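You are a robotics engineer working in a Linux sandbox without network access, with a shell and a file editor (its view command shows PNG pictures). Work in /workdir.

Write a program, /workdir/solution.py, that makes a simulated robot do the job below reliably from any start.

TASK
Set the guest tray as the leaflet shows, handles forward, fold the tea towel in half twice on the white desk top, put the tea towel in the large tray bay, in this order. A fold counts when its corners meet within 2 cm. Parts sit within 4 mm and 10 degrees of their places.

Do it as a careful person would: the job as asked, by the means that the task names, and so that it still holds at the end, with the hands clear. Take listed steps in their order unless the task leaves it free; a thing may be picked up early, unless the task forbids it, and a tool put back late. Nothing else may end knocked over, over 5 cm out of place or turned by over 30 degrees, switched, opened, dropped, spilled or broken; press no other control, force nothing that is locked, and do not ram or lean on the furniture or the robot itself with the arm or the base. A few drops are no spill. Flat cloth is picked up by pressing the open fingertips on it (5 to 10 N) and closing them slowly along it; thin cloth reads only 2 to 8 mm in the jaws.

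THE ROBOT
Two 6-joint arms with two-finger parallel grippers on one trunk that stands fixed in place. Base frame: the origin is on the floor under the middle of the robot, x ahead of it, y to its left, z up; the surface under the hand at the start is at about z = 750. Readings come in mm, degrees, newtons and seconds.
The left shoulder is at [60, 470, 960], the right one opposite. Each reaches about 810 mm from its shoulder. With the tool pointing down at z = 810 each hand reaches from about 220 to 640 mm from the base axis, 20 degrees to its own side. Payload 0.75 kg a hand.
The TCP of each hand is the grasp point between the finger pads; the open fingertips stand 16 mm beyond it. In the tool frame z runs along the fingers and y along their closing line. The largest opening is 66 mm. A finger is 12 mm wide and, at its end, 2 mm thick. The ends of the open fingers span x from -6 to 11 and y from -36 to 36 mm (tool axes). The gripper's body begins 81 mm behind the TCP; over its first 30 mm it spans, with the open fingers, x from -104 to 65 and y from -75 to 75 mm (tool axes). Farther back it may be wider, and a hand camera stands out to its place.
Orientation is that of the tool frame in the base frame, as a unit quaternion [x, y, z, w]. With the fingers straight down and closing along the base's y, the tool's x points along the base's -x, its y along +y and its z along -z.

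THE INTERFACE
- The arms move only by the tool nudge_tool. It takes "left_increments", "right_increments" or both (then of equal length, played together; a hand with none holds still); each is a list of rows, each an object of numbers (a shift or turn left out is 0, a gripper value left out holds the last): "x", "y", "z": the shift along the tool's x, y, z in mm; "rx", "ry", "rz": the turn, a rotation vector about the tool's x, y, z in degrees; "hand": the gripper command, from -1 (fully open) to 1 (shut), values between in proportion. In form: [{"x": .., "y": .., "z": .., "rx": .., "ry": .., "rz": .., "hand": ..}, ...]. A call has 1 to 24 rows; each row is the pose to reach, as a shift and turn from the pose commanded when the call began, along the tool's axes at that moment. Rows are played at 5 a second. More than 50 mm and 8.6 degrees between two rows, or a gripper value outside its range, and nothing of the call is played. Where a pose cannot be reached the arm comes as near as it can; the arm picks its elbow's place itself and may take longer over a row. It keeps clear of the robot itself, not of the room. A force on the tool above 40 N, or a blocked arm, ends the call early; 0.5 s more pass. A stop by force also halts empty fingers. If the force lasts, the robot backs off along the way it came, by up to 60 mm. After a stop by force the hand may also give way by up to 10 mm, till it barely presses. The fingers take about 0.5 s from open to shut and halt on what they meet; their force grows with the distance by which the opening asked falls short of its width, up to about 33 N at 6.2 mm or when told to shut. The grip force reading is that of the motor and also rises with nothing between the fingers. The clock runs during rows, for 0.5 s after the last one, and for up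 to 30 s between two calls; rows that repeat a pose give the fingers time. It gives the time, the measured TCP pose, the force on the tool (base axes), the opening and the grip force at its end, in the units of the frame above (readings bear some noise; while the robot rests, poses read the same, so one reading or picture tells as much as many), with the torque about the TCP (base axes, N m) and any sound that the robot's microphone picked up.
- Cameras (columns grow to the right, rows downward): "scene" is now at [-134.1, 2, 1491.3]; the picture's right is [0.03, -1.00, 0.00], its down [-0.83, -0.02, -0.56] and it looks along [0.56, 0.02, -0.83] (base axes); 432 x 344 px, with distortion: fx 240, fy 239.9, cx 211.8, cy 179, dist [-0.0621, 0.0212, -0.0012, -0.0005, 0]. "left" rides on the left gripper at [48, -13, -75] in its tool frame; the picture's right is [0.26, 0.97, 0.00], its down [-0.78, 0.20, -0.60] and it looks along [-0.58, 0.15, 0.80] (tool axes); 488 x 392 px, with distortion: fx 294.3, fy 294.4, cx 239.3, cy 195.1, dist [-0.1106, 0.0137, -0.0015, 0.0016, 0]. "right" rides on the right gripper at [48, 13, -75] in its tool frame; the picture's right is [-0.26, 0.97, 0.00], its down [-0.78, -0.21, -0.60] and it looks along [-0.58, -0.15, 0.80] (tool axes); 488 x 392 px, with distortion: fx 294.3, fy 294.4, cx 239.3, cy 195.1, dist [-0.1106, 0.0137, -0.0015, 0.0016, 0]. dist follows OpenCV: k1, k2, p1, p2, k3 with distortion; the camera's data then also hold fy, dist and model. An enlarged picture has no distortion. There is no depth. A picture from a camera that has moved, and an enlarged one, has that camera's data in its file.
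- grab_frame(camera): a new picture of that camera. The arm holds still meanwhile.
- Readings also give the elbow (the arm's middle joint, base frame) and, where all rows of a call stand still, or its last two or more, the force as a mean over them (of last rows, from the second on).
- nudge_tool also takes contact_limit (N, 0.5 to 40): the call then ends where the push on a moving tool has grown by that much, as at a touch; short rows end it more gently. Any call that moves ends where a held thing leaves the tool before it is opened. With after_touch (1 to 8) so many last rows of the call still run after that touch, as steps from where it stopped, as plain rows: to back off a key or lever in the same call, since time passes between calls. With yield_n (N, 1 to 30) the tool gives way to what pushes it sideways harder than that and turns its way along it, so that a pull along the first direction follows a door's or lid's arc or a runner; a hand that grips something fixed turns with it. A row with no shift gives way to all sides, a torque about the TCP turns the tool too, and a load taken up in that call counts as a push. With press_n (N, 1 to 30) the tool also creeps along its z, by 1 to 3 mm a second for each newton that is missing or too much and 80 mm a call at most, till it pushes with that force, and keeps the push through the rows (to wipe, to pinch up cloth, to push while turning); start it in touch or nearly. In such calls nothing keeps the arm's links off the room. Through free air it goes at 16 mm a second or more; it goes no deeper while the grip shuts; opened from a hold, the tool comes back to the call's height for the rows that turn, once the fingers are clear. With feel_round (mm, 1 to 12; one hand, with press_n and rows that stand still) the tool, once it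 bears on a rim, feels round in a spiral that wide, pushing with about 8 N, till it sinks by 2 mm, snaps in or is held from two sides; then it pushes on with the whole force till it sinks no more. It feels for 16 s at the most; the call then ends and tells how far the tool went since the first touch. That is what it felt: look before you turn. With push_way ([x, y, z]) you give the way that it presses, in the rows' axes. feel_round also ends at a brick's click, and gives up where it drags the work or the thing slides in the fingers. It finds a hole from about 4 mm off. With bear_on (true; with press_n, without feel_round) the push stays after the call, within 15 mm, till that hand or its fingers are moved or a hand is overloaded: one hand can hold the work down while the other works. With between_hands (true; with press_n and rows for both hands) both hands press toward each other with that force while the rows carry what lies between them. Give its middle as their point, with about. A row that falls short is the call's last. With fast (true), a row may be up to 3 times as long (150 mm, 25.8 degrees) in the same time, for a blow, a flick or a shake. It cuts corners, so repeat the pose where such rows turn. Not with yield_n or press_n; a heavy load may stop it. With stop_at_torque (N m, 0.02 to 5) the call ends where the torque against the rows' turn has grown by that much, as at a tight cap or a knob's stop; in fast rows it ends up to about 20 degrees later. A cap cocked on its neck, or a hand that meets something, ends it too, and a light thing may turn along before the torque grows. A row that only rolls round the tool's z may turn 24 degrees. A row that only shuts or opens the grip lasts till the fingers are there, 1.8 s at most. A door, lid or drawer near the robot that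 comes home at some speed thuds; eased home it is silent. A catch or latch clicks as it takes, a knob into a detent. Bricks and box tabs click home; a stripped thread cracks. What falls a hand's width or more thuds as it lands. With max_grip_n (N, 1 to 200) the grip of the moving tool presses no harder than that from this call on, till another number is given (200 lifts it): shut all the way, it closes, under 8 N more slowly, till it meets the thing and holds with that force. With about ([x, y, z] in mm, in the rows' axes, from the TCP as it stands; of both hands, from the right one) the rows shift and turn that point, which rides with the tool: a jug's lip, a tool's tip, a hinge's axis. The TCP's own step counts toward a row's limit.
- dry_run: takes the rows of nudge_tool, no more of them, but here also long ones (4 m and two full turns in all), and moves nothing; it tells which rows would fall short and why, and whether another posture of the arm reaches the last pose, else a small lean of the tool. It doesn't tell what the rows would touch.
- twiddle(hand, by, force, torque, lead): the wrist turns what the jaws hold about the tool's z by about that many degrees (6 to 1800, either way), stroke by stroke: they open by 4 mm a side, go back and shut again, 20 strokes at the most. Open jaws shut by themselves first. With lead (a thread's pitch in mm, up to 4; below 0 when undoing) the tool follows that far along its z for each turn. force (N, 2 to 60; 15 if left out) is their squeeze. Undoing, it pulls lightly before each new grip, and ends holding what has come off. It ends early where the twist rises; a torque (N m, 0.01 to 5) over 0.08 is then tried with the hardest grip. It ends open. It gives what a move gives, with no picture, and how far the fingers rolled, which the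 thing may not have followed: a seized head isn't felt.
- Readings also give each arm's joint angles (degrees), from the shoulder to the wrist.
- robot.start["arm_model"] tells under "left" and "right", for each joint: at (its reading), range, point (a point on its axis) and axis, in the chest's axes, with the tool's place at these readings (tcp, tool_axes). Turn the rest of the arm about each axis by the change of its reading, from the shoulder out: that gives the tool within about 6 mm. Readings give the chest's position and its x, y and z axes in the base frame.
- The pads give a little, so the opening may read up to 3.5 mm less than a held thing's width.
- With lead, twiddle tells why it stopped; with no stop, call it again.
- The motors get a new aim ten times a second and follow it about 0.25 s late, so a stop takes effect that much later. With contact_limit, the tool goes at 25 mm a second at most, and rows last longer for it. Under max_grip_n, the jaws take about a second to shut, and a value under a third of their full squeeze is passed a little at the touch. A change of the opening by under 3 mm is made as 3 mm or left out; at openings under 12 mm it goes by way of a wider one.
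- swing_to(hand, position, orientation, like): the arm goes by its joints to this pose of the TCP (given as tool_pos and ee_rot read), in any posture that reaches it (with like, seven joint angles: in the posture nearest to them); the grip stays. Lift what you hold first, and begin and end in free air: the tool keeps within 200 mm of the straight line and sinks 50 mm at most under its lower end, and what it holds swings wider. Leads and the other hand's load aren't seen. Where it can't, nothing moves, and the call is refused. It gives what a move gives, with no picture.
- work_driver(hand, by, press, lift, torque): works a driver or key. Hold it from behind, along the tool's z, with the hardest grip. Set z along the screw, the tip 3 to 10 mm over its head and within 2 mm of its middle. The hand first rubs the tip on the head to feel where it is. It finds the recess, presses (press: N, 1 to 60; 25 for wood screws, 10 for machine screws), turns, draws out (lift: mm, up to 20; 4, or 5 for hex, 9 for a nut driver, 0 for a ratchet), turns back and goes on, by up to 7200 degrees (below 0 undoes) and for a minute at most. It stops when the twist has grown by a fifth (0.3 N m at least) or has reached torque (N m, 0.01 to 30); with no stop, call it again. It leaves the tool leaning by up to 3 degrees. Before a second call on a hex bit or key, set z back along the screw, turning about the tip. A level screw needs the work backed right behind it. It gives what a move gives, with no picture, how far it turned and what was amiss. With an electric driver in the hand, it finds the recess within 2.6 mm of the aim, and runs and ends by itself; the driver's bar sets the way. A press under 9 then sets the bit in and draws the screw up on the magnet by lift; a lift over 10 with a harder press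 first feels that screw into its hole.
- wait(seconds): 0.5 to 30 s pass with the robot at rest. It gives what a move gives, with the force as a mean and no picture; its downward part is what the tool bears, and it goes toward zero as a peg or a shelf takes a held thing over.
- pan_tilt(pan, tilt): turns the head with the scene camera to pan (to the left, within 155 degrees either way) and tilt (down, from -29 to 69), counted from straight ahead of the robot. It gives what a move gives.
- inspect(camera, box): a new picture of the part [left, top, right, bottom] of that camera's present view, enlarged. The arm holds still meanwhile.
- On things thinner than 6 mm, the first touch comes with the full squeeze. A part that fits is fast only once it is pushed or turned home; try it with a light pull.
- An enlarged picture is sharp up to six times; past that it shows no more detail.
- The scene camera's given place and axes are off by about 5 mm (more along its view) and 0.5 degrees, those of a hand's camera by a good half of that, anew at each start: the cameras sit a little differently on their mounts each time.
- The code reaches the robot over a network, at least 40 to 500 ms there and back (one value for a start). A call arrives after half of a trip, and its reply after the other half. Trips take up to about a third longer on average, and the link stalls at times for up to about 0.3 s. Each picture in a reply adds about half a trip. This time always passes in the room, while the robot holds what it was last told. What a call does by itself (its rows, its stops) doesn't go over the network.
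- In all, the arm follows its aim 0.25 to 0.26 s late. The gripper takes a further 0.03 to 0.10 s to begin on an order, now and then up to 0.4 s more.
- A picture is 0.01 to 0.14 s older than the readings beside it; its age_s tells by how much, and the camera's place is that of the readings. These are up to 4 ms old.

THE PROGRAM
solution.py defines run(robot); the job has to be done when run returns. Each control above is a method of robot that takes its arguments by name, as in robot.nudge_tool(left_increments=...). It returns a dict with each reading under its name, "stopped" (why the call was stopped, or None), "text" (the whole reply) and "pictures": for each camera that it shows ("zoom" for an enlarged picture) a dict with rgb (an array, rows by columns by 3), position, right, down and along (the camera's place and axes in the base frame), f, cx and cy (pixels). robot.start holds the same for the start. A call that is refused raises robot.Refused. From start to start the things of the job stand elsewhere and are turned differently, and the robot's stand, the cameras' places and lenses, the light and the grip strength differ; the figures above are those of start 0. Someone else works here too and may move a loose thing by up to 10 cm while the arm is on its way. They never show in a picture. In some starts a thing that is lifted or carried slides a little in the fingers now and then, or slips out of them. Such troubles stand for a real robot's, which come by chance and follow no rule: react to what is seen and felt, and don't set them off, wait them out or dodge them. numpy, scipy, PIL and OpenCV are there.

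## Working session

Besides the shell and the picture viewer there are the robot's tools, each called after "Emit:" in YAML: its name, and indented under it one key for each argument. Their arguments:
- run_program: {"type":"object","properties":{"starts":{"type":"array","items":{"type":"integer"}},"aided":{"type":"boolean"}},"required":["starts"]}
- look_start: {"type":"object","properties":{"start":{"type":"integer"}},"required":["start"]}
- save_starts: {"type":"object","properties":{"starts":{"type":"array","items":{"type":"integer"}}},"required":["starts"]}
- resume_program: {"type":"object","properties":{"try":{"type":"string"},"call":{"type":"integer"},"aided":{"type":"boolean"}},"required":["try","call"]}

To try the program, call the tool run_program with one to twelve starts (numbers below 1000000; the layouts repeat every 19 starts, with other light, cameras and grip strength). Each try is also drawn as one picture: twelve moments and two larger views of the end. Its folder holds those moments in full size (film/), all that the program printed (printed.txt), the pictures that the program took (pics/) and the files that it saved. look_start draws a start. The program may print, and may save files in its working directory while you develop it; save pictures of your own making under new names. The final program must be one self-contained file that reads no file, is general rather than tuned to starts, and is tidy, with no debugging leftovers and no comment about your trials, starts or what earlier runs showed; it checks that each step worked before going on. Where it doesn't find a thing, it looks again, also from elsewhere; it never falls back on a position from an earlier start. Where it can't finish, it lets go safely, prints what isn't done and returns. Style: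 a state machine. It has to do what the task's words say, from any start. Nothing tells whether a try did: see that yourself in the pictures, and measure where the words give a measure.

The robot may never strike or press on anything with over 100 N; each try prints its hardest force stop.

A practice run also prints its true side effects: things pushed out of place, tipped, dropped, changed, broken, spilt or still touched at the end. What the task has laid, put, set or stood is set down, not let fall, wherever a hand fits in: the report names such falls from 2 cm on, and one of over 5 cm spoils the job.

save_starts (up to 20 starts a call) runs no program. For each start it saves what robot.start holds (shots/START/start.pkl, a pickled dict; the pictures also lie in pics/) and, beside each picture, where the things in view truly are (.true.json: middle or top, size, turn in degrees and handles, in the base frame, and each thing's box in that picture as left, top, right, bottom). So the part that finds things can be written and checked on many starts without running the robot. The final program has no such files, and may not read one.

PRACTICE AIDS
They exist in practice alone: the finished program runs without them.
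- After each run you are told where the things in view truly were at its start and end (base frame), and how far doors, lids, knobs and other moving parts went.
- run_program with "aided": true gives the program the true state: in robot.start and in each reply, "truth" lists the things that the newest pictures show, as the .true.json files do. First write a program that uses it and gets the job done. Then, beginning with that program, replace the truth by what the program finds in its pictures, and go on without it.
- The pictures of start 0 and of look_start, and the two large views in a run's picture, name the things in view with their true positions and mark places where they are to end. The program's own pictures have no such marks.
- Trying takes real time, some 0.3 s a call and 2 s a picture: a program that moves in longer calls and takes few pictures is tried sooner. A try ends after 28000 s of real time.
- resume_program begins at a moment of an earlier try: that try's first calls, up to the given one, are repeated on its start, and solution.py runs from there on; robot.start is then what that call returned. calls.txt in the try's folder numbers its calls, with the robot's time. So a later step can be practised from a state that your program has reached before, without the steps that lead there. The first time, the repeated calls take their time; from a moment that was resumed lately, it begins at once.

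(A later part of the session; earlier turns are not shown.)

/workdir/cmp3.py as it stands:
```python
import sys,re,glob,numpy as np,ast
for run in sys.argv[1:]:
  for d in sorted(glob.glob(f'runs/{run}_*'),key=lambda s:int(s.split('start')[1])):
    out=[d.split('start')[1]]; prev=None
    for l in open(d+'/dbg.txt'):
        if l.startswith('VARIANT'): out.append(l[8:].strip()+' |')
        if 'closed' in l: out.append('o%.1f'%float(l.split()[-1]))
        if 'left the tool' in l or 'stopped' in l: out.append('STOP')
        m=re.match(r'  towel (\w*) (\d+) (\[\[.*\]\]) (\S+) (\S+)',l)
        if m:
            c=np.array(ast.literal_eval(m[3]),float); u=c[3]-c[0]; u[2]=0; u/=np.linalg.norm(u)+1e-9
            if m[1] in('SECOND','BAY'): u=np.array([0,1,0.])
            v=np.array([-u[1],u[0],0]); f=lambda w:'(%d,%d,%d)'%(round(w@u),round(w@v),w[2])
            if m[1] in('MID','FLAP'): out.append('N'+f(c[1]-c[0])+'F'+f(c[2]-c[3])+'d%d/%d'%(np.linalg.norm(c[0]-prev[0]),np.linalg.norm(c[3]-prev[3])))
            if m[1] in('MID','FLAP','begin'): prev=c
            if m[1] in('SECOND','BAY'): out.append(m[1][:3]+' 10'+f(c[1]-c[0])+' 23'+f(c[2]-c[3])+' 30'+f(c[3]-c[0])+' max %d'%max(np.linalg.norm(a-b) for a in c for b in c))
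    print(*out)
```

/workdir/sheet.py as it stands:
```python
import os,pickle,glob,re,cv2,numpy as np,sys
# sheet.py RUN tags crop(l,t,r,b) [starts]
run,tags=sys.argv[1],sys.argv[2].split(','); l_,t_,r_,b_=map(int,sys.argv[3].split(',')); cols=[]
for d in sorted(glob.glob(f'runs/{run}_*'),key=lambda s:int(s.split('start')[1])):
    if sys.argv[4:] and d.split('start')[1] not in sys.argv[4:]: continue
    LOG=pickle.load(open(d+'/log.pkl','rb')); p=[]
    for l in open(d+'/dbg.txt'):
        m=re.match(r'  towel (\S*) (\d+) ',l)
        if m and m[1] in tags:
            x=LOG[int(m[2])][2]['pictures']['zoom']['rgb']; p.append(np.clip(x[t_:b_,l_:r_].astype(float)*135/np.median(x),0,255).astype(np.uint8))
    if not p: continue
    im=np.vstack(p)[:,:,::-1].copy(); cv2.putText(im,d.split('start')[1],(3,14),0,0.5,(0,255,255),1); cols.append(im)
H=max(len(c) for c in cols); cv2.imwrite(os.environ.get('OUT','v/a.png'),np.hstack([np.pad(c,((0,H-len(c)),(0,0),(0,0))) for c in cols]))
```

Emit:
run_program:
  starts: [203,222,241,260,279,298,317,336,355,374,393,412]
  aided: true

```text
start 203: the program ran to its end; ended at 225 s after 108 calls; force stops 0; side effects: none; picture: runs/019_start203/film.png
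truly, at the start (base frame, mm): guest tray middle [413.0, 27.0, 760.0], turned -92.0 degrees; red cup holder middle [458.0, -195.0, 776.0], turned 180.0 degrees; small white cup middle [294.0, -300.0, 786.0], turned -90.0 degrees; yellow cup holder middle [294.0, -195.0, 776.0], turned 180.0 degrees; small white cup middle [324.0, -408.0, 780.0], turned -148.0 degrees; green cup holder middle [540.0, -195.0, 776.0], turned 180.0 degrees; small white cup middle [458.0, -300.0, 786.0], turned -90.0 degrees; blue cup holder middle [376.0, -195.0, 776.0], turned 180.0 degrees; small white cup middle [636.0, -386.0, 780.0], turned -70.0 degrees; tea towel middle [498.0, 432.0, 751.0], its own corners [[302.0, 592.0, 752.0], [281.0, 298.0, 751.0], [697.0, 271.0, 754.0], [713.0, 568.0, 752.0]], 99% lying open; white desk top top [507.0, 34.0, 750.0], turned -90.0 degrees; large tray bay top [359.0, 29.0, 755.0], turned -92.0 degrees; cup board middle [414.0, -250.0, 753.0], turned -90.0 degrees; tray leaflet middle [699.0, -60.0, 883.0], turned -90.0 degrees
truly, at the end (base frame, mm): guest tray middle [413.0, 27.0, 760.0], turned -92.0 degrees; red cup holder middle [458.0, -195.0, 776.0], turned 180.0 degrees; small white cup middle [294.0, -300.0, 786.0], turned -90.0 degrees; yellow cup holder middle [294.0, -195.0, 776.0], turned 180.0 degrees; small white cup middle [324.0, -408.0, 780.0], turned -148.0 degrees; green cup holder middle [540.0, -195.0, 776.0], turned 180.0 degrees; small white cup middle [458.0, -300.0, 786.0], turned -90.0 degrees; blue cup holder middle [376.0, -195.0, 776.0], turned 180.0 degrees; small white cup middle [636.0, -386.0, 780.0], turned -70.0 degrees; tea towel middle [376.0, 287.0, 758.0], its own corners [[320.0, 382.0, 756.0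], [325.0, 369.0, 751.0], [359.0, 402.0, 754.0], [335.0, 404.0, 753.0]], 24% lying open; white desk top top [507.0, 34.0, 750.0], turned -90.0 degrees; large tray bay top [359.0, 29.0, 755.0], turned -92.0 degrees; cup board middle [414.0, -250.0, 753.0], turned -90.0 degrees
real 715 cpu 6

start 222: the program ran to its end; ended at 185 s after 102 calls; force stops 0; side effects: none; picture: runs/019_start222/film.png
truly, at the start (base frame, mm): guest tray middle [413.0, 27.0, 760.0], turned -92.0 degrees; red cup holder middle [458.0, -195.0, 776.0], turned -180.0 degrees; small white cup middle [294.0, -300.0, 786.0], turned -90.0 degrees; yellow cup holder middle [294.0, -195.0, 776.0], turned -180.0 degrees; small white cup middle [324.0, -408.0, 780.0], turned -148.0 degrees; green cup holder middle [540.0, -195.0, 776.0], turned -180.0 degrees; small white cup middle [458.0, -300.0, 786.0], turned -90.0 degrees; blue cup holder middle [376.0, -195.0, 776.0], turned -180.0 degrees; small white cup middle [636.0, -386.0, 780.0], turned -70.0 degrees; tea towel middle [498.0, 432.0, 751.0], its own corners [[302.0, 592.0, 752.0], [281.0, 298.0, 751.0], [697.0, 272.0, 754.0], [713.0, 568.0, 752.0]], 99% lying open; white desk top top [507.0, 35.0, 750.0], turned -90.0 degrees; large tray bay top [359.0, 30.0, 755.0], turned -92.0 degrees; cup board middle [414.0, -250.0, 753.0], turned -90.0 degrees
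truly, at the end (base frame, mm): guest tray middle [413.0, 27.0, 760.0], turned -92.0 degrees; red cup holder middle [458.0, -195.0, 776.0], turned -180.0 degrees; small white cup middle [294.0, -300.0, 786.0], turned -90.0 degrees; yellow cup holder middle [294.0, -195.0, 776.0], turned -180.0 degrees; small white cup middle [324.0, -408.0, 780.0], turned -148.0 degrees; green cup holder middle [540.0, -195.0, 776.0], turned -180.0 degrees; small white cup middle [458.0, -300.0, 786.0], turned -90.0 degrees; blue cup holder middle [376.0, -195.0, 776.0], turned -180.0 degrees; small white cup middle [636.0, -386.0, 780.0], turned -70.0 degrees; tea towel middle [626.0, 546.0, 755.0], its own corners [[568.0, 643.0, 678.0], [743.0, 580.0, 770.0], [734.0, 592.0, 751.0], [736.0, 572.0, 751.0]], 35% lying open; white desk top top [507.0, 35.0, 750.0], turned -90.0 degrees; large tray bay top [359.0, 30.0, 755.0], turned -92.0 degrees; cup board middle [414.0, -250.0, 753.0], turned -90.0 degrees
real 631 cpu 6

start 241: the program ran to its end; ended at 185 s after 102 calls; force stops 0; side effects: none; picture: runs/019_start241/film.png
truly, at the start (base frame, mm): guest tray middle [413.0, 27.0, 760.0], turned -92.0 degrees; red cup holder middle [458.0, -195.0, 776.0], turned -180.0 degrees; small white cup middle [294.0, -300.0, 786.0], turned -90.0 degrees; yellow cup holder middle [294.0, -195.0, 776.0], turned -180.0 degrees; small white cup middle [324.0, -408.0, 780.0], turned -148.0 degrees; green cup holder middle [540.0, -195.0, 776.0], turned -180.0 degrees; small white cup middle [458.0, -300.0, 786.0], turned -90.0 degrees; blue cup holder middle [376.0, -195.0, 776.0], turned -180.0 degrees; small white cup middle [636.0, -386.0, 780.0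], turned -70.0 degrees; tea towel middle [498.0, 432.0, 751.0], its own corners [[302.0, 592.0, 752.0], [281.0, 298.0, 751.0], [697.0, 272.0, 754.0], [713.0, 568.0, 752.0]], 99% lying open; white desk top top [507.0, 35.0, 750.0], turned -90.0 degrees; large tray bay top [359.0, 30.0, 755.0], turned -92.0 degrees; cup board middle [414.0, -250.0, 753.0], turned -90.0 degrees; tray leaflet middle [699.0, -60.0, 883.0], turned -90.0 degrees
truly, at the end (base frame, mm): guest tray middle [413.0, 27.0, 760.0], turned -92.0 degrees; red cup holder middle [458.0, -195.0, 776.0], turned -180.0 degrees; small white cup middle [294.0, -300.0, 786.0], turned -90.0 degrees; yellow cup holder middle [294.0, -195.0, 776.0], turned -180.0 degrees; small white cup middle [324.0, -408.0, 780.0], turned -148.0 degrees; green cup holder middle [540.0, -195.0, 776.0], turned -180.0 degrees; small white cup middle [458.0, -300.0, 786.0], turned -90.0 degrees; blue cup holder middle [376.0, -195.0, 776.0], turned -180.0 degrees; small white cup middle [636.0, -386.0, 780.0], turned -70.0 degrees; tea towel middle [506.0, 511.0, 752.0], its own corners [[306.0, 592.0, 751.0], [319.0, 593.0, 759.0], [718.0, 574.0, 756.0], [717.0, 557.0, 751.0]], 52% lying open; white desk top top [507.0, 35.0, 750.0], turned -90.0 degrees; large tray bay top [359.0, 30.0, 755.0], turned -92.0 degrees; cup board middle [414.0, -250.0, 753.0], turned -90.0 degrees
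real 520 cpu 5

start 260: the program ran to its end; ended at 184 s after 107 calls; force stops 0; side effects: none; picture: runs/019_start260/film.png
truly, at the start (base frame, mm): guest tray middle [413.0, 27.0, 760.0], turned -92.0 degrees; red cup holder middle [458.0, -195.0, 776.0], turned -180.0 degrees; small white cup middle [294.0, -300.0, 786.0], turned -90.0 degrees; yellow cup holder middle [294.0, -195.0, 776.0], turned -180.0 degrees; small white cup middle [324.0, -408.0, 780.0], turned -148.0 degrees; green cup holder middle [540.0, -195.0, 776.0], turned -180.0 degrees; small white cup middle [458.0, -300.0, 786.0], turned -90.0 degrees; blue cup holder middle [376.0, -195.0, 776.0], turned -180.0 degrees; small white cup middle [636.0, -386.0, 780.0], turned -70.0 degrees; tea towel middle [498.0, 432.0, 751.0], its own corners [[302.0, 592.0, 752.0], [281.0, 298.0, 751.0], [697.0, 272.0, 754.0], [713.0, 568.0, 752.0]], 99% lying open; white desk top top [507.0, 35.0, 750.0], turned -90.0 degrees; large tray bay top [359.0, 30.0, 755.0], turned -92.0 degrees; cup board middle [414.0, -250.0, 753.0], turned -90.0 degrees; tray leaflet middle [699.0, -60.0, 883.0], turned -90.0 degrees
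truly, at the end (base frame, mm): guest tray middle [413.0, 27.0, 760.0], turned -92.0 degrees; red cup holder middle [458.0, -195.0, 776.0], turned -180.0 degrees; small white cup middle [294.0, -300.0, 786.0], turned -90.0 degrees; yellow cup holder middle [294.0, -195.0, 776.0], turned -180.0 degrees; small white cup middle [324.0, -408.0, 780.0], turned -148.0 degrees; green cup holder middle [540.0, -195.0, 776.0], turned -180.0 degrees; small white cup middle [458.0, -300.0, 786.0], turned -90.0 degrees; blue cup holder middle [376.0, -195.0, 776.0], turned -180.0 degrees; small white cup middle [636.0, -386.0, 780.0], turned -70.0 degrees; tea towel middle [375.0, 295.0, 756.0], its own corners [[430.0, 420.0, 752.0], [442.0, 402.0, 756.0], [461.0, 362.0, 751.0], [441.0, 381.0, 751.0]], 28% lying open; white desk top top [507.0, 35.0, 750.0], turned -90.0 degrees; large tray bay top [359.0, 29.0, 755.0], turned -92.0 degrees; cup board middle [414.0, -250.0, 753.0], turned -90.0 degrees
real 690 cpu 5

start 279: the program ran to its end; ended at 197 s after 109 calls; force stops 0; side effects: none; picture: runs/019_start279/film.png
truly, at the start (base frame, mm): guest tray middle [413.0, 27.0, 760.0], turned -92.0 degrees; red cup holder middle [458.0, -195.0, 776.0], turned 180.0 degrees; small white cup middle [294.0, -300.0, 786.0], turned -90.0 degrees; yellow cup holder middle [294.0, -195.0, 776.0], turned 180.0 degrees; small white cup middle [324.0, -408.0, 780.0], turned -148.0 degrees; green cup holder middle [540.0, -195.0, 776.0], turned 180.0 degrees; small white cup middle [458.0, -300.0, 786.0], turned -90.0 degrees; blue cup holder middle [376.0, -195.0, 776.0], turned 180.0 degrees; small white cup middle [636.0, -386.0, 780.0],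 turned -70.0 degrees; tea towel middle [498.0, 432.0, 751.0], its own corners [[302.0, 592.0, 752.0], [281.0, 298.0, 751.0], [697.0, 271.0, 754.0], [713.0, 568.0, 752.0]], 99% lying open; white desk top top [507.0, 34.0, 750.0], turned -90.0 degrees; large tray bay top [359.0, 29.0, 755.0], turned -92.0 degrees; cup board middle [414.0, -250.0, 753.0], turned -90.0 degrees; tray leaflet middle [699.0, -60.0, 883.0], turned -90.0 degrees
truly, at the end (base frame, mm): guest tray middle [413.0, 27.0, 760.0], turned -92.0 degrees; red cup holder middle [458.0, -195.0, 776.0], turned 180.0 degrees; small white cup middle [294.0, -300.0, 786.0], turned -90.0 degrees; yellow cup holder middle [294.0, -195.0, 776.0], turned 180.0 degrees; small white cup middle [324.0, -408.0, 780.0], turned -148.0 degrees; green cup holder middle [540.0, -195.0, 776.0], turned 180.0 degrees; small white cup middle [458.0, -300.0, 786.0], turned -90.0 degrees; blue cup holder middle [376.0, -195.0, 776.0], turned 180.0 degrees; small white cup middle [636.0, -386.0, 780.0], turned -70.0 degrees; tea towel middle [387.0, 288.0, 761.0], its own corners [[351.0, 378.0, 752.0], [343.0, 370.0, 751.0], [330.0, 402.0, 752.0], [350.0, 387.0, 751.0]], 25% lying open; white desk top top [507.0, 34.0, 750.0], turned -90.0 degrees; large tray bay top [359.0, 29.0, 755.0], turned -92.0 degrees; cup board middle [414.0, -250.0, 753.0], turned -90.0 degrees
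real 733 cpu 6

start 298: the program ran to its end; ended at 200 s after 102 calls; force stops 0; side effects: none; picture: runs/019_start298/film.png
truly, at the start (base frame, mm): guest tray middle [413.0, 27.0, 760.0], turned -92.0 degrees; red cup holder middle [458.0, -195.0, 776.0], turned 180.0 degrees; small white cup middle [294.0, -300.0, 786.0], turned -90.0 degrees; yellow cup holder middle [294.0, -195.0, 776.0], turned 180.0 degrees; small white cup middle [324.0, -408.0, 780.0], turned -148.0 degrees; green cup holder middle [540.0, -195.0, 776.0], turned 180.0 degrees; small white cup middle [458.0, -300.0, 786.0], turned -90.0 degrees; blue cup holder middle [376.0, -195.0, 776.0], turned 180.0 degrees; small white cup middle [636.0, -386.0, 780.0], turned -70.0 degrees; tea towel middle [498.0, 432.0, 751.0], its own corners [[302.0, 592.0, 752.0], [281.0, 298.0, 751.0], [697.0, 271.0, 754.0], [713.0, 568.0, 752.0]], 99% lying open; white desk top top [507.0, 34.0, 750.0], turned -90.0 degrees; large tray bay top [359.0, 29.0, 755.0], turned -92.0 degrees; cup board middle [414.0, -250.0, 753.0], turned -90.0 degrees; tray leaflet middle [699.0, -60.0, 883.0], turned -90.0 degrees
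truly, at the end (base frame, mm): guest tray middle [413.0, 27.0, 760.0], turned -92.0 degrees; red cup holder middle [458.0, -195.0, 776.0], turned 180.0 degrees; small white cup middle [294.0, -300.0, 786.0], turned -90.0 degrees; yellow cup holder middle [294.0, -195.0, 776.0], turned 180.0 degrees; small white cup middle [324.0, -408.0, 780.0], turned -148.0 degrees; green cup holder middle [540.0, -195.0, 776.0], turned 180.0 degrees; small white cup middle [458.0, -300.0, 786.0], turned -90.0 degrees; blue cup holder middle [376.0, -195.0, 776.0], turned 180.0 degrees; small white cup middle [636.0, -386.0, 780.0], turned -70.0 degrees; tea towel middle [497.0, 527.0, 768.0], its own corners [[413.0, 530.0, 753.0], [457.0, 484.0, 754.0], [480.0, 513.0, 787.0], [492.0, 487.0, 773.0]], 16% lying open; white desk top top [507.0, 34.0, 750.0], turned -90.0 degrees; large tray bay top [359.0, 29.0, 755.0], turned -92.0 degrees; cup board middle [414.0, -250.0, 753.0], turned -90.0 degrees
real 683 cpu 6

start 317: the program crashed; ended at 112 s after 65 calls; force stops 0; side effects: none; picture: runs/019_start317/film.png
truly, at the start (base frame, mm): guest tray middle [413.0, 27.0, 760.0], turned -92.0 degrees; red cup holder middle [458.0, -195.0, 776.0], turned -180.0 degrees; small white cup middle [294.0, -300.0, 786.0], turned -90.0 degrees; yellow cup holder middle [294.0, -195.0, 776.0], turned -180.0 degrees; small white cup middle [324.0, -408.0, 780.0], turned -148.0 degrees; green cup holder middle [540.0, -195.0, 776.0], turned -180.0 degrees; small white cup middle [458.0, -300.0, 786.0], turned -90.0 degrees; blue cup holder middle [376.0, -195.0, 776.0], turned -180.0 degrees; small white cup middle [636.0, -386.0, 780.0], turned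 -70.0 degrees; tea towel middle [498.0, 432.0, 751.0], its own corners [[302.0, 592.0, 752.0], [281.0, 298.0, 751.0], [697.0, 272.0, 754.0], [713.0, 568.0, 752.0]], 99% lying open; white desk top top [507.0, 35.0, 750.0], turned -90.0 degrees; large tray bay top [359.0, 30.0, 755.0], turned -92.0 degrees; cup board middle [414.0, -250.0, 753.0], turned -90.0 degrees
truly, at the end (base frame, mm): guest tray middle [413.0, 27.0, 760.0], turned -92.0 degrees; red cup holder middle [458.0, -195.0, 776.0], turned -180.0 degrees; small white cup middle [294.0, -300.0, 786.0], turned -90.0 degrees; yellow cup holder middle [294.0, -195.0, 776.0], turned -180.0 degrees; small white cup middle [324.0, -408.0, 780.0], turned -148.0 degrees; green cup holder middle [540.0, -195.0, 776.0], turned -180.0 degrees; small white cup middle [458.0, -300.0, 786.0], turned -90.0 degrees; blue cup holder middle [376.0, -195.0, 776.0], turned -180.0 degrees; small white cup middle [636.0, -386.0, 780.0], turned -70.0 degrees; tea towel middle [582.0, 528.0, 759.0], its own corners [[400.0, 490.0, 752.0], [635.0, 449.0, 751.0], [696.0, 549.0, 751.0], [690.0, 574.0, 752.0]], 35% lying open; white desk top top [507.0, 35.0, 750.0], turned -90.0 degrees; large tray bay top [359.0, 30.0, 755.0], turned -92.0 degrees; cup board middle [414.0, -250.0, 753.0], turned -90.0 degrees
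real 323 cpu 5
Traceback (most recent call last):
  File "solution.py", line 838, in run
    try: main(Rec(robot))
         ~~~~^^^^^^^^^^^^
  File "solution.py", line 1017, in main
    for far in ((1,-1) if k<12 else (-1,1)): c=flap2(C,c,far,*(V[1:3] if far>0 else V[3:5]))
                                               ~~~~~^^^^^^^^^^^^^^^^^^^^^^^^^^^^^^^^^^^^^^^^
  File "solution.py", line 994, in flap2
    if pinch(C,p+(hl-w/2)*heading(way)+d*heading(way+90*far),yaw0,w):
       ~~~~~^^^^^^^^^^^^^^^^^^^^^^^^^^^^^^^^^^^^^^^^^^^^^^^^^^^^^^^^
  File "solution.py", line 870, in pinch
    L=C.arms['left']; g=np.array([g[0],g[1],z]); T=flat_pose(L,g,yaw)
                                                   ~~~~~~~~~^^^^^^^^^
  File "solution.py", line 868, in flat_pose
    def flat_pose(L,g,yaw): return tips_pose(L,g,yaw,toward=yaw if abs(wrap(yaw-bearing(g-SHOULDER['left'])))<90 else yaw+180)
                                   ~~~~~~~~~^^^^^^^^^^^^^^^^^^^^^^^^^^^^^^^^^^^^^^^^^^^^^^^^^^^^^^^^^^^^^^^^^^^^^^^^^^^^^^^^^^
  File "solution.py", line 862, in tips_pose
    raise Trouble('reach')
<run_path>.Trouble: reach

start 336: the program crashed; ended at 149 s after 83 calls; force stops 0; side effects: none; picture: runs/019_start336/film.png
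truly, at the start (base frame, mm): guest tray middle [413.0, 27.0, 760.0], turned -92.0 degrees; red cup holder middle [458.0, -195.0, 776.0], turned 180.0 degrees; small white cup middle [294.0, -300.0, 786.0], turned -90.0 degrees; yellow cup holder middle [294.0, -195.0, 776.0], turned 180.0 degrees; small white cup middle [324.0, -408.0, 780.0], turned -148.0 degrees; green cup holder middle [540.0, -195.0, 776.0], turned 180.0 degrees; small white cup middle [458.0, -300.0, 786.0], turned -90.0 degrees; blue cup holder middle [376.0, -195.0, 776.0], turned 180.0 degrees; small white cup middle [636.0, -386.0, 780.0], turned -70.0 degrees; tea towel middle [498.0, 432.0, 751.0], its own corners [[302.0, 592.0, 752.0], [281.0, 298.0, 751.0], [697.0, 271.0, 754.0], [713.0, 568.0, 752.0]], 99% lying open; white desk top top [507.0, 34.0, 750.0], turned -90.0 degrees; large tray bay top [359.0, 29.0, 755.0], turned -92.0 degrees; cup board middle [414.0, -250.0, 753.0], turned -90.0 degrees; tray leaflet middle [699.0, -60.0, 883.0], turned -90.0 degrees
truly, at the end (base frame, mm): guest tray middle [413.0, 27.0, 760.0], turned -92.0 degrees; red cup holder middle [458.0, -195.0, 776.0], turned 180.0 degrees; small white cup middle [294.0, -300.0, 786.0], turned -90.0 degrees; yellow cup holder middle [294.0, -195.0, 776.0], turned 180.0 degrees; small white cup middle [324.0, -408.0, 780.0], turned -148.0 degrees; green cup holder middle [540.0, -195.0, 776.0], turned 180.0 degrees; small white cup middle [458.0, -300.0, 786.0], turned -90.0 degrees; blue cup holder middle [376.0, -195.0, 776.0], turned 180.0 degrees; small white cup middle [636.0, -386.0, 780.0], turned -70.0 degrees; tea towel middle [435.0, 528.0, 758.0], its own corners [[269.0, 571.0, 752.0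], [292.0, 558.0, 759.0], [622.0, 500.0, 759.0], [619.0, 475.0, 752.0]], 38% lying open; white desk top top [507.0, 34.0, 750.0], turned -90.0 degrees; large tray bay top [359.0, 29.0, 755.0], turned -92.0 degrees; cup board middle [414.0, -250.0, 753.0], turned -90.0 degrees
real 486 cpu 5
Traceback (most recent call last):
  File "solution.py", line 838, in run
    try: main(Rec(robot))
         ~~~~^^^^^^^^^^^^
  File "solution.py", line 1020, in main
    else: direct(C,c,*S[1:])
          ~~~~~~^^^^^^^^^^^^
  File "solution.py", line 1008, in direct
    pinch(C,p+(hl-w/2)*way-d*v,yaw0,w,z=DESK+3); c=snap(C); yaw1=yaw0+wrap(bearing(out)-bearing(way))
    ~~~~~^^^^^^^^^^^^^^^^^^^^^^^^^^^^^^^^^^^^^^
  File "solution.py", line 870, in pinch
    L=C.arms['left']; g=np.array([g[0],g[1],z]); T=flat_pose(L,g,yaw)
                                                   ~~~~~~~~~^^^^^^^^^
  File "solution.py", line 868, in flat_pose
    def flat_pose(L,g,yaw): return tips_pose(L,g,yaw,toward=yaw if abs(wrap(yaw-bearing(g-SHOULDER['left'])))<90 else yaw+180)
                                   ~~~~~~~~~^^^^^^^^^^^^^^^^^^^^^^^^^^^^^^^^^^^^^^^^^^^^^^^^^^^^^^^^^^^^^^^^^^^^^^^^^^^^^^^^^^
  File "solution.py", line 860, in tips_pose
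    if L.margin(T)<0: raise Trouble(f'limit {q}')
                      ^^^^^^^^^^^^^^^^^^^^^^^^^^^
<run_path>.Trouble: limit [ 17.   12.8 142.    4.4  28.3 172.1]

start 355: the program ran to its end; ended at 205 s after 107 calls; force stops 0; side effects: none; picture: runs/019_start355/film.png
truly, at the start (base frame, mm): guest tray middle [413.0, 27.0, 760.0], turned -92.0 degrees; red cup holder middle [458.0, -195.0, 776.0], turned 180.0 degrees; small white cup middle [294.0, -300.0, 786.0], turned -90.0 degrees; yellow cup holder middle [294.0, -195.0, 776.0], turned 180.0 degrees; small white cup middle [324.0, -408.0, 780.0], turned -148.0 degrees; green cup holder middle [540.0, -195.0, 776.0], turned 180.0 degrees; small white cup middle [458.0, -300.0, 786.0], turned -90.0 degrees; blue cup holder middle [376.0, -195.0, 776.0], turned 180.0 degrees; small white cup middle [636.0, -386.0, 780.0], turned -70.0 degrees; tea towel middle [498.0, 432.0, 751.0], its own corners [[302.0, 592.0, 752.0], [281.0, 298.0, 751.0], [697.0, 271.0, 754.0], [713.0, 568.0, 752.0]], 99% lying open; white desk top top [507.0, 34.0, 750.0], turned -90.0 degrees; large tray bay top [359.0, 29.0, 755.0], turned -92.0 degrees; cup board middle [414.0, -250.0, 753.0], turned -90.0 degrees
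truly, at the end (base frame, mm): guest tray middle [413.0, 27.0, 760.0], turned -92.0 degrees; red cup holder middle [458.0, -195.0, 776.0], turned 180.0 degrees; small white cup middle [294.0, -300.0, 786.0], turned -90.0 degrees; yellow cup holder middle [294.0, -195.0, 776.0], turned 180.0 degrees; small white cup middle [324.0, -408.0, 780.0], turned -148.0 degrees; green cup holder middle [540.0, -195.0, 776.0], turned 180.0 degrees; small white cup middle [458.0, -300.0, 786.0], turned -90.0 degrees; blue cup holder middle [376.0, -195.0, 776.0], turned 180.0 degrees; small white cup middle [636.0, -386.0, 780.0], turned -70.0 degrees; tea towel middle [379.0, 294.0, 756.0], its own corners [[314.0, 410.0, 755.0], [313.0, 397.0, 751.0], [304.0, 385.0, 769.0], [329.0, 399.0, 755.0]], 26% lying open; white desk top top [507.0, 34.0, 750.0], turned -90.0 degrees; large tray bay top [359.0, 29.0, 755.0], turned -92.0 degrees; cup board middle [414.0, -250.0, 753.0], turned -90.0 degrees
real 687 cpu 6

start 374: the program ran to its end; ended at 208 s after 101 calls; force stops 0; side effects: none; picture: runs/019_start374/film.png
truly, at the start (base frame, mm): guest tray middle [413.0, 27.0, 760.0], turned -92.0 degrees; red cup holder middle [458.0, -195.0, 776.0], turned -180.0 degrees; small white cup middle [294.0, -300.0, 786.0], turned -90.0 degrees; yellow cup holder middle [294.0, -195.0, 776.0], turned -180.0 degrees; small white cup middle [324.0, -408.0, 780.0], turned -148.0 degrees; green cup holder middle [540.0, -195.0, 776.0], turned -180.0 degrees; small white cup middle [458.0, -300.0, 786.0], turned -90.0 degrees; blue cup holder middle [376.0, -195.0, 776.0], turned -180.0 degrees; small white cup middle [636.0, -386.0, 780.0],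 turned -70.0 degrees; tea towel middle [498.0, 432.0, 751.0], its own corners [[302.0, 592.0, 752.0], [281.0, 298.0, 751.0], [697.0, 272.0, 754.0], [713.0, 568.0, 752.0]], 99% lying open; white desk top top [507.0, 35.0, 750.0], turned -90.0 degrees; large tray bay top [359.0, 30.0, 755.0], turned -92.0 degrees; cup board middle [414.0, -250.0, 753.0], turned -90.0 degrees; tray leaflet middle [699.0, -60.0, 883.0], turned -90.0 degrees
truly, at the end (base frame, mm): guest tray middle [413.0, 27.0, 760.0], turned -92.0 degrees; red cup holder middle [458.0, -195.0, 776.0], turned -180.0 degrees; small white cup middle [294.0, -300.0, 786.0], turned -90.0 degrees; yellow cup holder middle [294.0, -195.0, 776.0], turned -180.0 degrees; small white cup middle [324.0, -408.0, 780.0], turned -148.0 degrees; green cup holder middle [540.0, -195.0, 776.0], turned -180.0 degrees; small white cup middle [458.0, -300.0, 786.0], turned -90.0 degrees; blue cup holder middle [376.0, -195.0, 776.0], turned -180.0 degrees; small white cup middle [636.0, -386.0, 780.0], turned -70.0 degrees; tea towel middle [429.0, 538.0, 760.0], its own corners [[291.0, 582.0, 751.0], [293.0, 578.0, 769.0], [600.0, 542.0, 753.0], [598.0, 478.0, 752.0]], 30% lying open; white desk top top [507.0, 35.0, 750.0], turned -90.0 degrees; large tray bay top [359.0, 30.0, 755.0], turned -92.0 degrees; cup board middle [414.0, -250.0, 753.0], turned -90.0 degrees
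real 690 cpu 6

start 393: the program ran to its end; ended at 213 s after 107 calls; force stops 0; side effects: none; picture: runs/019_start393/film.png
truly, at the start (base frame, mm): guest tray middle [413.0, 27.0, 760.0], turned -92.0 degrees; red cup holder middle [458.0, -195.0, 776.0], turned 180.0 degrees; small white cup middle [294.0, -300.0, 786.0], turned -90.0 degrees; yellow cup holder middle [294.0, -195.0, 776.0], turned 180.0 degrees; small white cup middle [324.0, -408.0, 780.0], turned -148.0 degrees; green cup holder middle [540.0, -195.0, 776.0], turned 180.0 degrees; small white cup middle [458.0, -300.0, 786.0], turned -90.0 degrees; blue cup holder middle [376.0, -195.0, 776.0], turned 180.0 degrees; small white cup middle [636.0, -386.0, 780.0], turned -70.0 degrees; tea towel middle [498.0, 432.0, 751.0], its own corners [[302.0, 592.0, 752.0], [281.0, 298.0, 751.0], [697.0, 271.0, 754.0], [713.0, 568.0, 752.0]], 99% lying open; white desk top top [507.0, 34.0, 750.0], turned -90.0 degrees; large tray bay top [359.0, 29.0, 755.0], turned -92.0 degrees; cup board middle [414.0, -250.0, 753.0], turned -90.0 degrees; tray leaflet middle [699.0, -60.0, 883.0], turned -90.0 degrees
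truly, at the end (base frame, mm): guest tray middle [413.0, 27.0, 760.0], turned -92.0 degrees; red cup holder middle [458.0, -195.0, 776.0], turned 180.0 degrees; small white cup middle [294.0, -300.0, 786.0], turned -90.0 degrees; yellow cup holder middle [294.0, -195.0, 776.0], turned 180.0 degrees; small white cup middle [324.0, -408.0, 780.0], turned -148.0 degrees; green cup holder middle [540.0, -195.0, 776.0], turned 180.0 degrees; small white cup middle [458.0, -300.0, 786.0], turned -90.0 degrees; blue cup holder middle [376.0, -195.0, 776.0], turned 180.0 degrees; small white cup middle [636.0, -386.0, 780.0], turned -70.0 degrees; tea towel middle [375.0, 294.0, 757.0], its own corners [[420.0, 419.0, 751.0], [429.0, 415.0, 765.0], [441.0, 349.0, 752.0], [446.0, 382.0, 751.0]], 27% lying open; white desk top top [507.0, 34.0, 750.0], turned -90.0 degrees; large tray bay top [359.0, 29.0, 755.0], turned -92.0 degrees; cup board middle [414.0, -250.0, 753.0], turned -90.0 degrees
real 687 cpu 5

start 412: the program ran to its end; ended at 207 s after 106 calls; force stops 0; side effects: none; picture: runs/019_start412/film.png
truly, at the start (base frame, mm): guest tray middle [413.0, 27.0, 760.0], turned -92.0 degrees; red cup holder middle [458.0, -195.0, 776.0], turned 180.0 degrees; small white cup middle [294.0, -300.0, 786.0], turned -90.0 degrees; yellow cup holder middle [294.0, -195.0, 776.0], turned 180.0 degrees; small white cup middle [324.0, -408.0, 780.0], turned -148.0 degrees; green cup holder middle [540.0, -195.0, 776.0], turned 180.0 degrees; small white cup middle [458.0, -300.0, 786.0], turned -90.0 degrees; blue cup holder middle [376.0, -195.0, 776.0], turned 180.0 degrees; small white cup middle [636.0, -386.0, 780.0], turned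 -70.0 degrees; tea towel middle [498.0, 432.0, 751.0], its own corners [[302.0, 592.0, 752.0], [281.0, 298.0, 751.0], [697.0, 271.0, 754.0], [713.0, 568.0, 752.0]], 99% lying open; white desk top top [507.0, 34.0, 750.0], turned -90.0 degrees; large tray bay top [359.0, 29.0, 755.0], turned -92.0 degrees; cup board middle [414.0, -250.0, 753.0], turned -90.0 degrees; tray leaflet middle [699.0, -60.0, 883.0], turned -90.0 degrees
truly, at the end (base frame, mm): guest tray middle [413.0, 27.0, 760.0], turned -92.0 degrees; red cup holder middle [458.0, -195.0, 776.0], turned 180.0 degrees; small white cup middle [294.0, -300.0, 786.0], turned -90.0 degrees; yellow cup holder middle [294.0, -195.0, 776.0], turned 180.0 degrees; small white cup middle [324.0, -408.0, 780.0], turned -148.0 degrees; green cup holder middle [540.0, -195.0, 776.0], turned 180.0 degrees; small white cup middle [458.0, -300.0, 786.0], turned -90.0 degrees; blue cup holder middle [376.0, -195.0, 776.0], turned 180.0 degrees; small white cup middle [636.0, -386.0, 780.0], turned -70.0 degrees; tea towel middle [363.0, 311.0, 759.0], its own corners [[329.0, 460.0, 753.0], [306.0, 451.0, 751.0], [400.0, 391.0, 759.0], [377.0, 388.0, 754.0]], 27% lying open; white desk top top [507.0, 34.0, 750.0], turned -90.0 degrees; large tray bay top [359.0, 29.0, 755.0], turned -92.0 degrees; cup board middle [414.0, -250.0, 753.0], turned -90.0 degrees
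real 718 cpu 6
```

```bash
cd /workdir; python3 cmp3.py 019;  python3 sheet.py 019 FLAP,hang,SECOND 50,20,330,300 222 241 279 298 317 336 374
```

```text
203 150 0 150 0 130 M 1 | o2.2 N(155,-168,-1)F(-97,-134,1)d2/14 o1.5 N(140,-182,-1)F(-50,-14,0)d57/60 o1.8 N(4,-1,6)F(-38,-11,0)d1/0 o3.3 SEC 10(-13,-5,-5) 23(-2,-24,1) 30(22,-15,-3) max 47
222 165 0 150 0 110 C 0 26 190 25 | o2.2 N(162,-190,-1)F(-177,-180,1)d9/15 o1.9 N(162,-190,-1)F(10,-1,4)d4/5 o2.2 N(10,-5,6)F(-2,18,3)d2/1 o2.2 SEC 10(-63,-175,92) 23(20,2,0) 30(-71,-168,73) max 207
241 150 0 170 0 110 E 74 24 190 25 | o2.4 N(145,-172,-1)F(-170,-161,2)d5/12 o1.8 N(136,-181,-1)F(6,12,6)d7/2 o1.9 N(13,2,8)F(0,17,5)d1/0 o2.4 STOP SEC 10(1,-13,8) 23(17,-1,5) 30(-35,-411,0) max 412
260 165 0 170 0 130 M -1 | o2.0 N(169,-183,-1)F(-170,-179,2)d5/13 o1.9 N(165,-187,-1)F(5,0,11)d6/8 o1.9 N(11,4,6)F(-4,9,10)d1/4 o3.1 SEC 10(-18,-12,4) 23(-19,-20,0) 30(-39,-11,-1) max 65
279 150 40 130 40 110 M 1 | o2.3 N(160,-164,-1)F(-196,-177,2)d2/21 o2.3 N(160,-164,-1)F(-4,10,6)d0/3 o2.0 N(1,14,11)F(-12,13,7)d9/0 o3.4 SEC 10(-8,8,-1) 23(15,20,1) 30(9,1,-1) max 34
298 165 40 150 40 110 E 50 24 190 35 | o2.0 N(162,-184,-1)F(-168,-160,1)d4/8 o4.3 N(179,-78,-1)F(-14,-14,24)d149/29 o2.6 N(66,-21,3)F(-22,17,13)d24/202 o0.0 SEC 10(-46,-44,1) 23(26,12,14) 30(-43,-79,20) max 92
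317 150 60 130 60 110 M -1 | o2.0 N(148,-197,-1)F(-163,-201,2)d1/9 o2.9 N(214,-105,-1)F(-1,-26,-1)d141/28
336 165 60 110 60 90 C 0 26 200 35 | o2.1 N(163,-178,-1)F(-178,-163,1)d11/15 o1.8 N(165,-177,-1)F(0,10,8)d5/6 o1.9 N(26,-6,7)F(-4,25,7)d34/119
355 150 40 160 40 130 M 1 | o2.4 N(148,-195,-1)F(-166,-195,2)d1/8 o2.4 N(147,-197,-1)F(-3,7,6)d1/2 o2.2 N(11,12,5)F(-11,14,3)d7/1 o7.0 SEC 10(-13,1,-4) 23(-14,25,14) 30(-11,-15,0) max 31
374 165 60 150 60 130 E 74 18 190 30 | o2.2 N(163,-179,-1)F(-176,-167,1)d2/8 o2.2 N(156,-185,-1)F(-46,47,1)d1/8 o2.9 N(3,-3,18)F(-19,61,1)d12/146 o0.0 SEC 10(-4,-2,18) 23(64,-2,1) 30(-104,-307,1) max 324
393 150 25 150 25 110 M -1 | o2.2 N(147,-187,-1)F(-169,-188,2)d4/11 o2.4 N(143,-187,-1)F(-2,7,7)d3/4 o2.2 N(6,5,12)F(-2,8,7)d3/0 o8.0 SEC 10(-4,-9,14) 23(-33,5,1) 30(-37,-26,0) max 73
412 150 80 120 80 100 M 1 | o2.0 N(145,-177,-1)F(-173,-175,2)d4/8 o4.1 N(141,-181,-1)F(-29,-37,0)d1/4 o2.3 N(116,-13,2)F(-36,-34,0)d22/48 o2.9 SEC 10(-9,23,-2) 23(3,-23,5) 30(-72,-48,1) max 111
```

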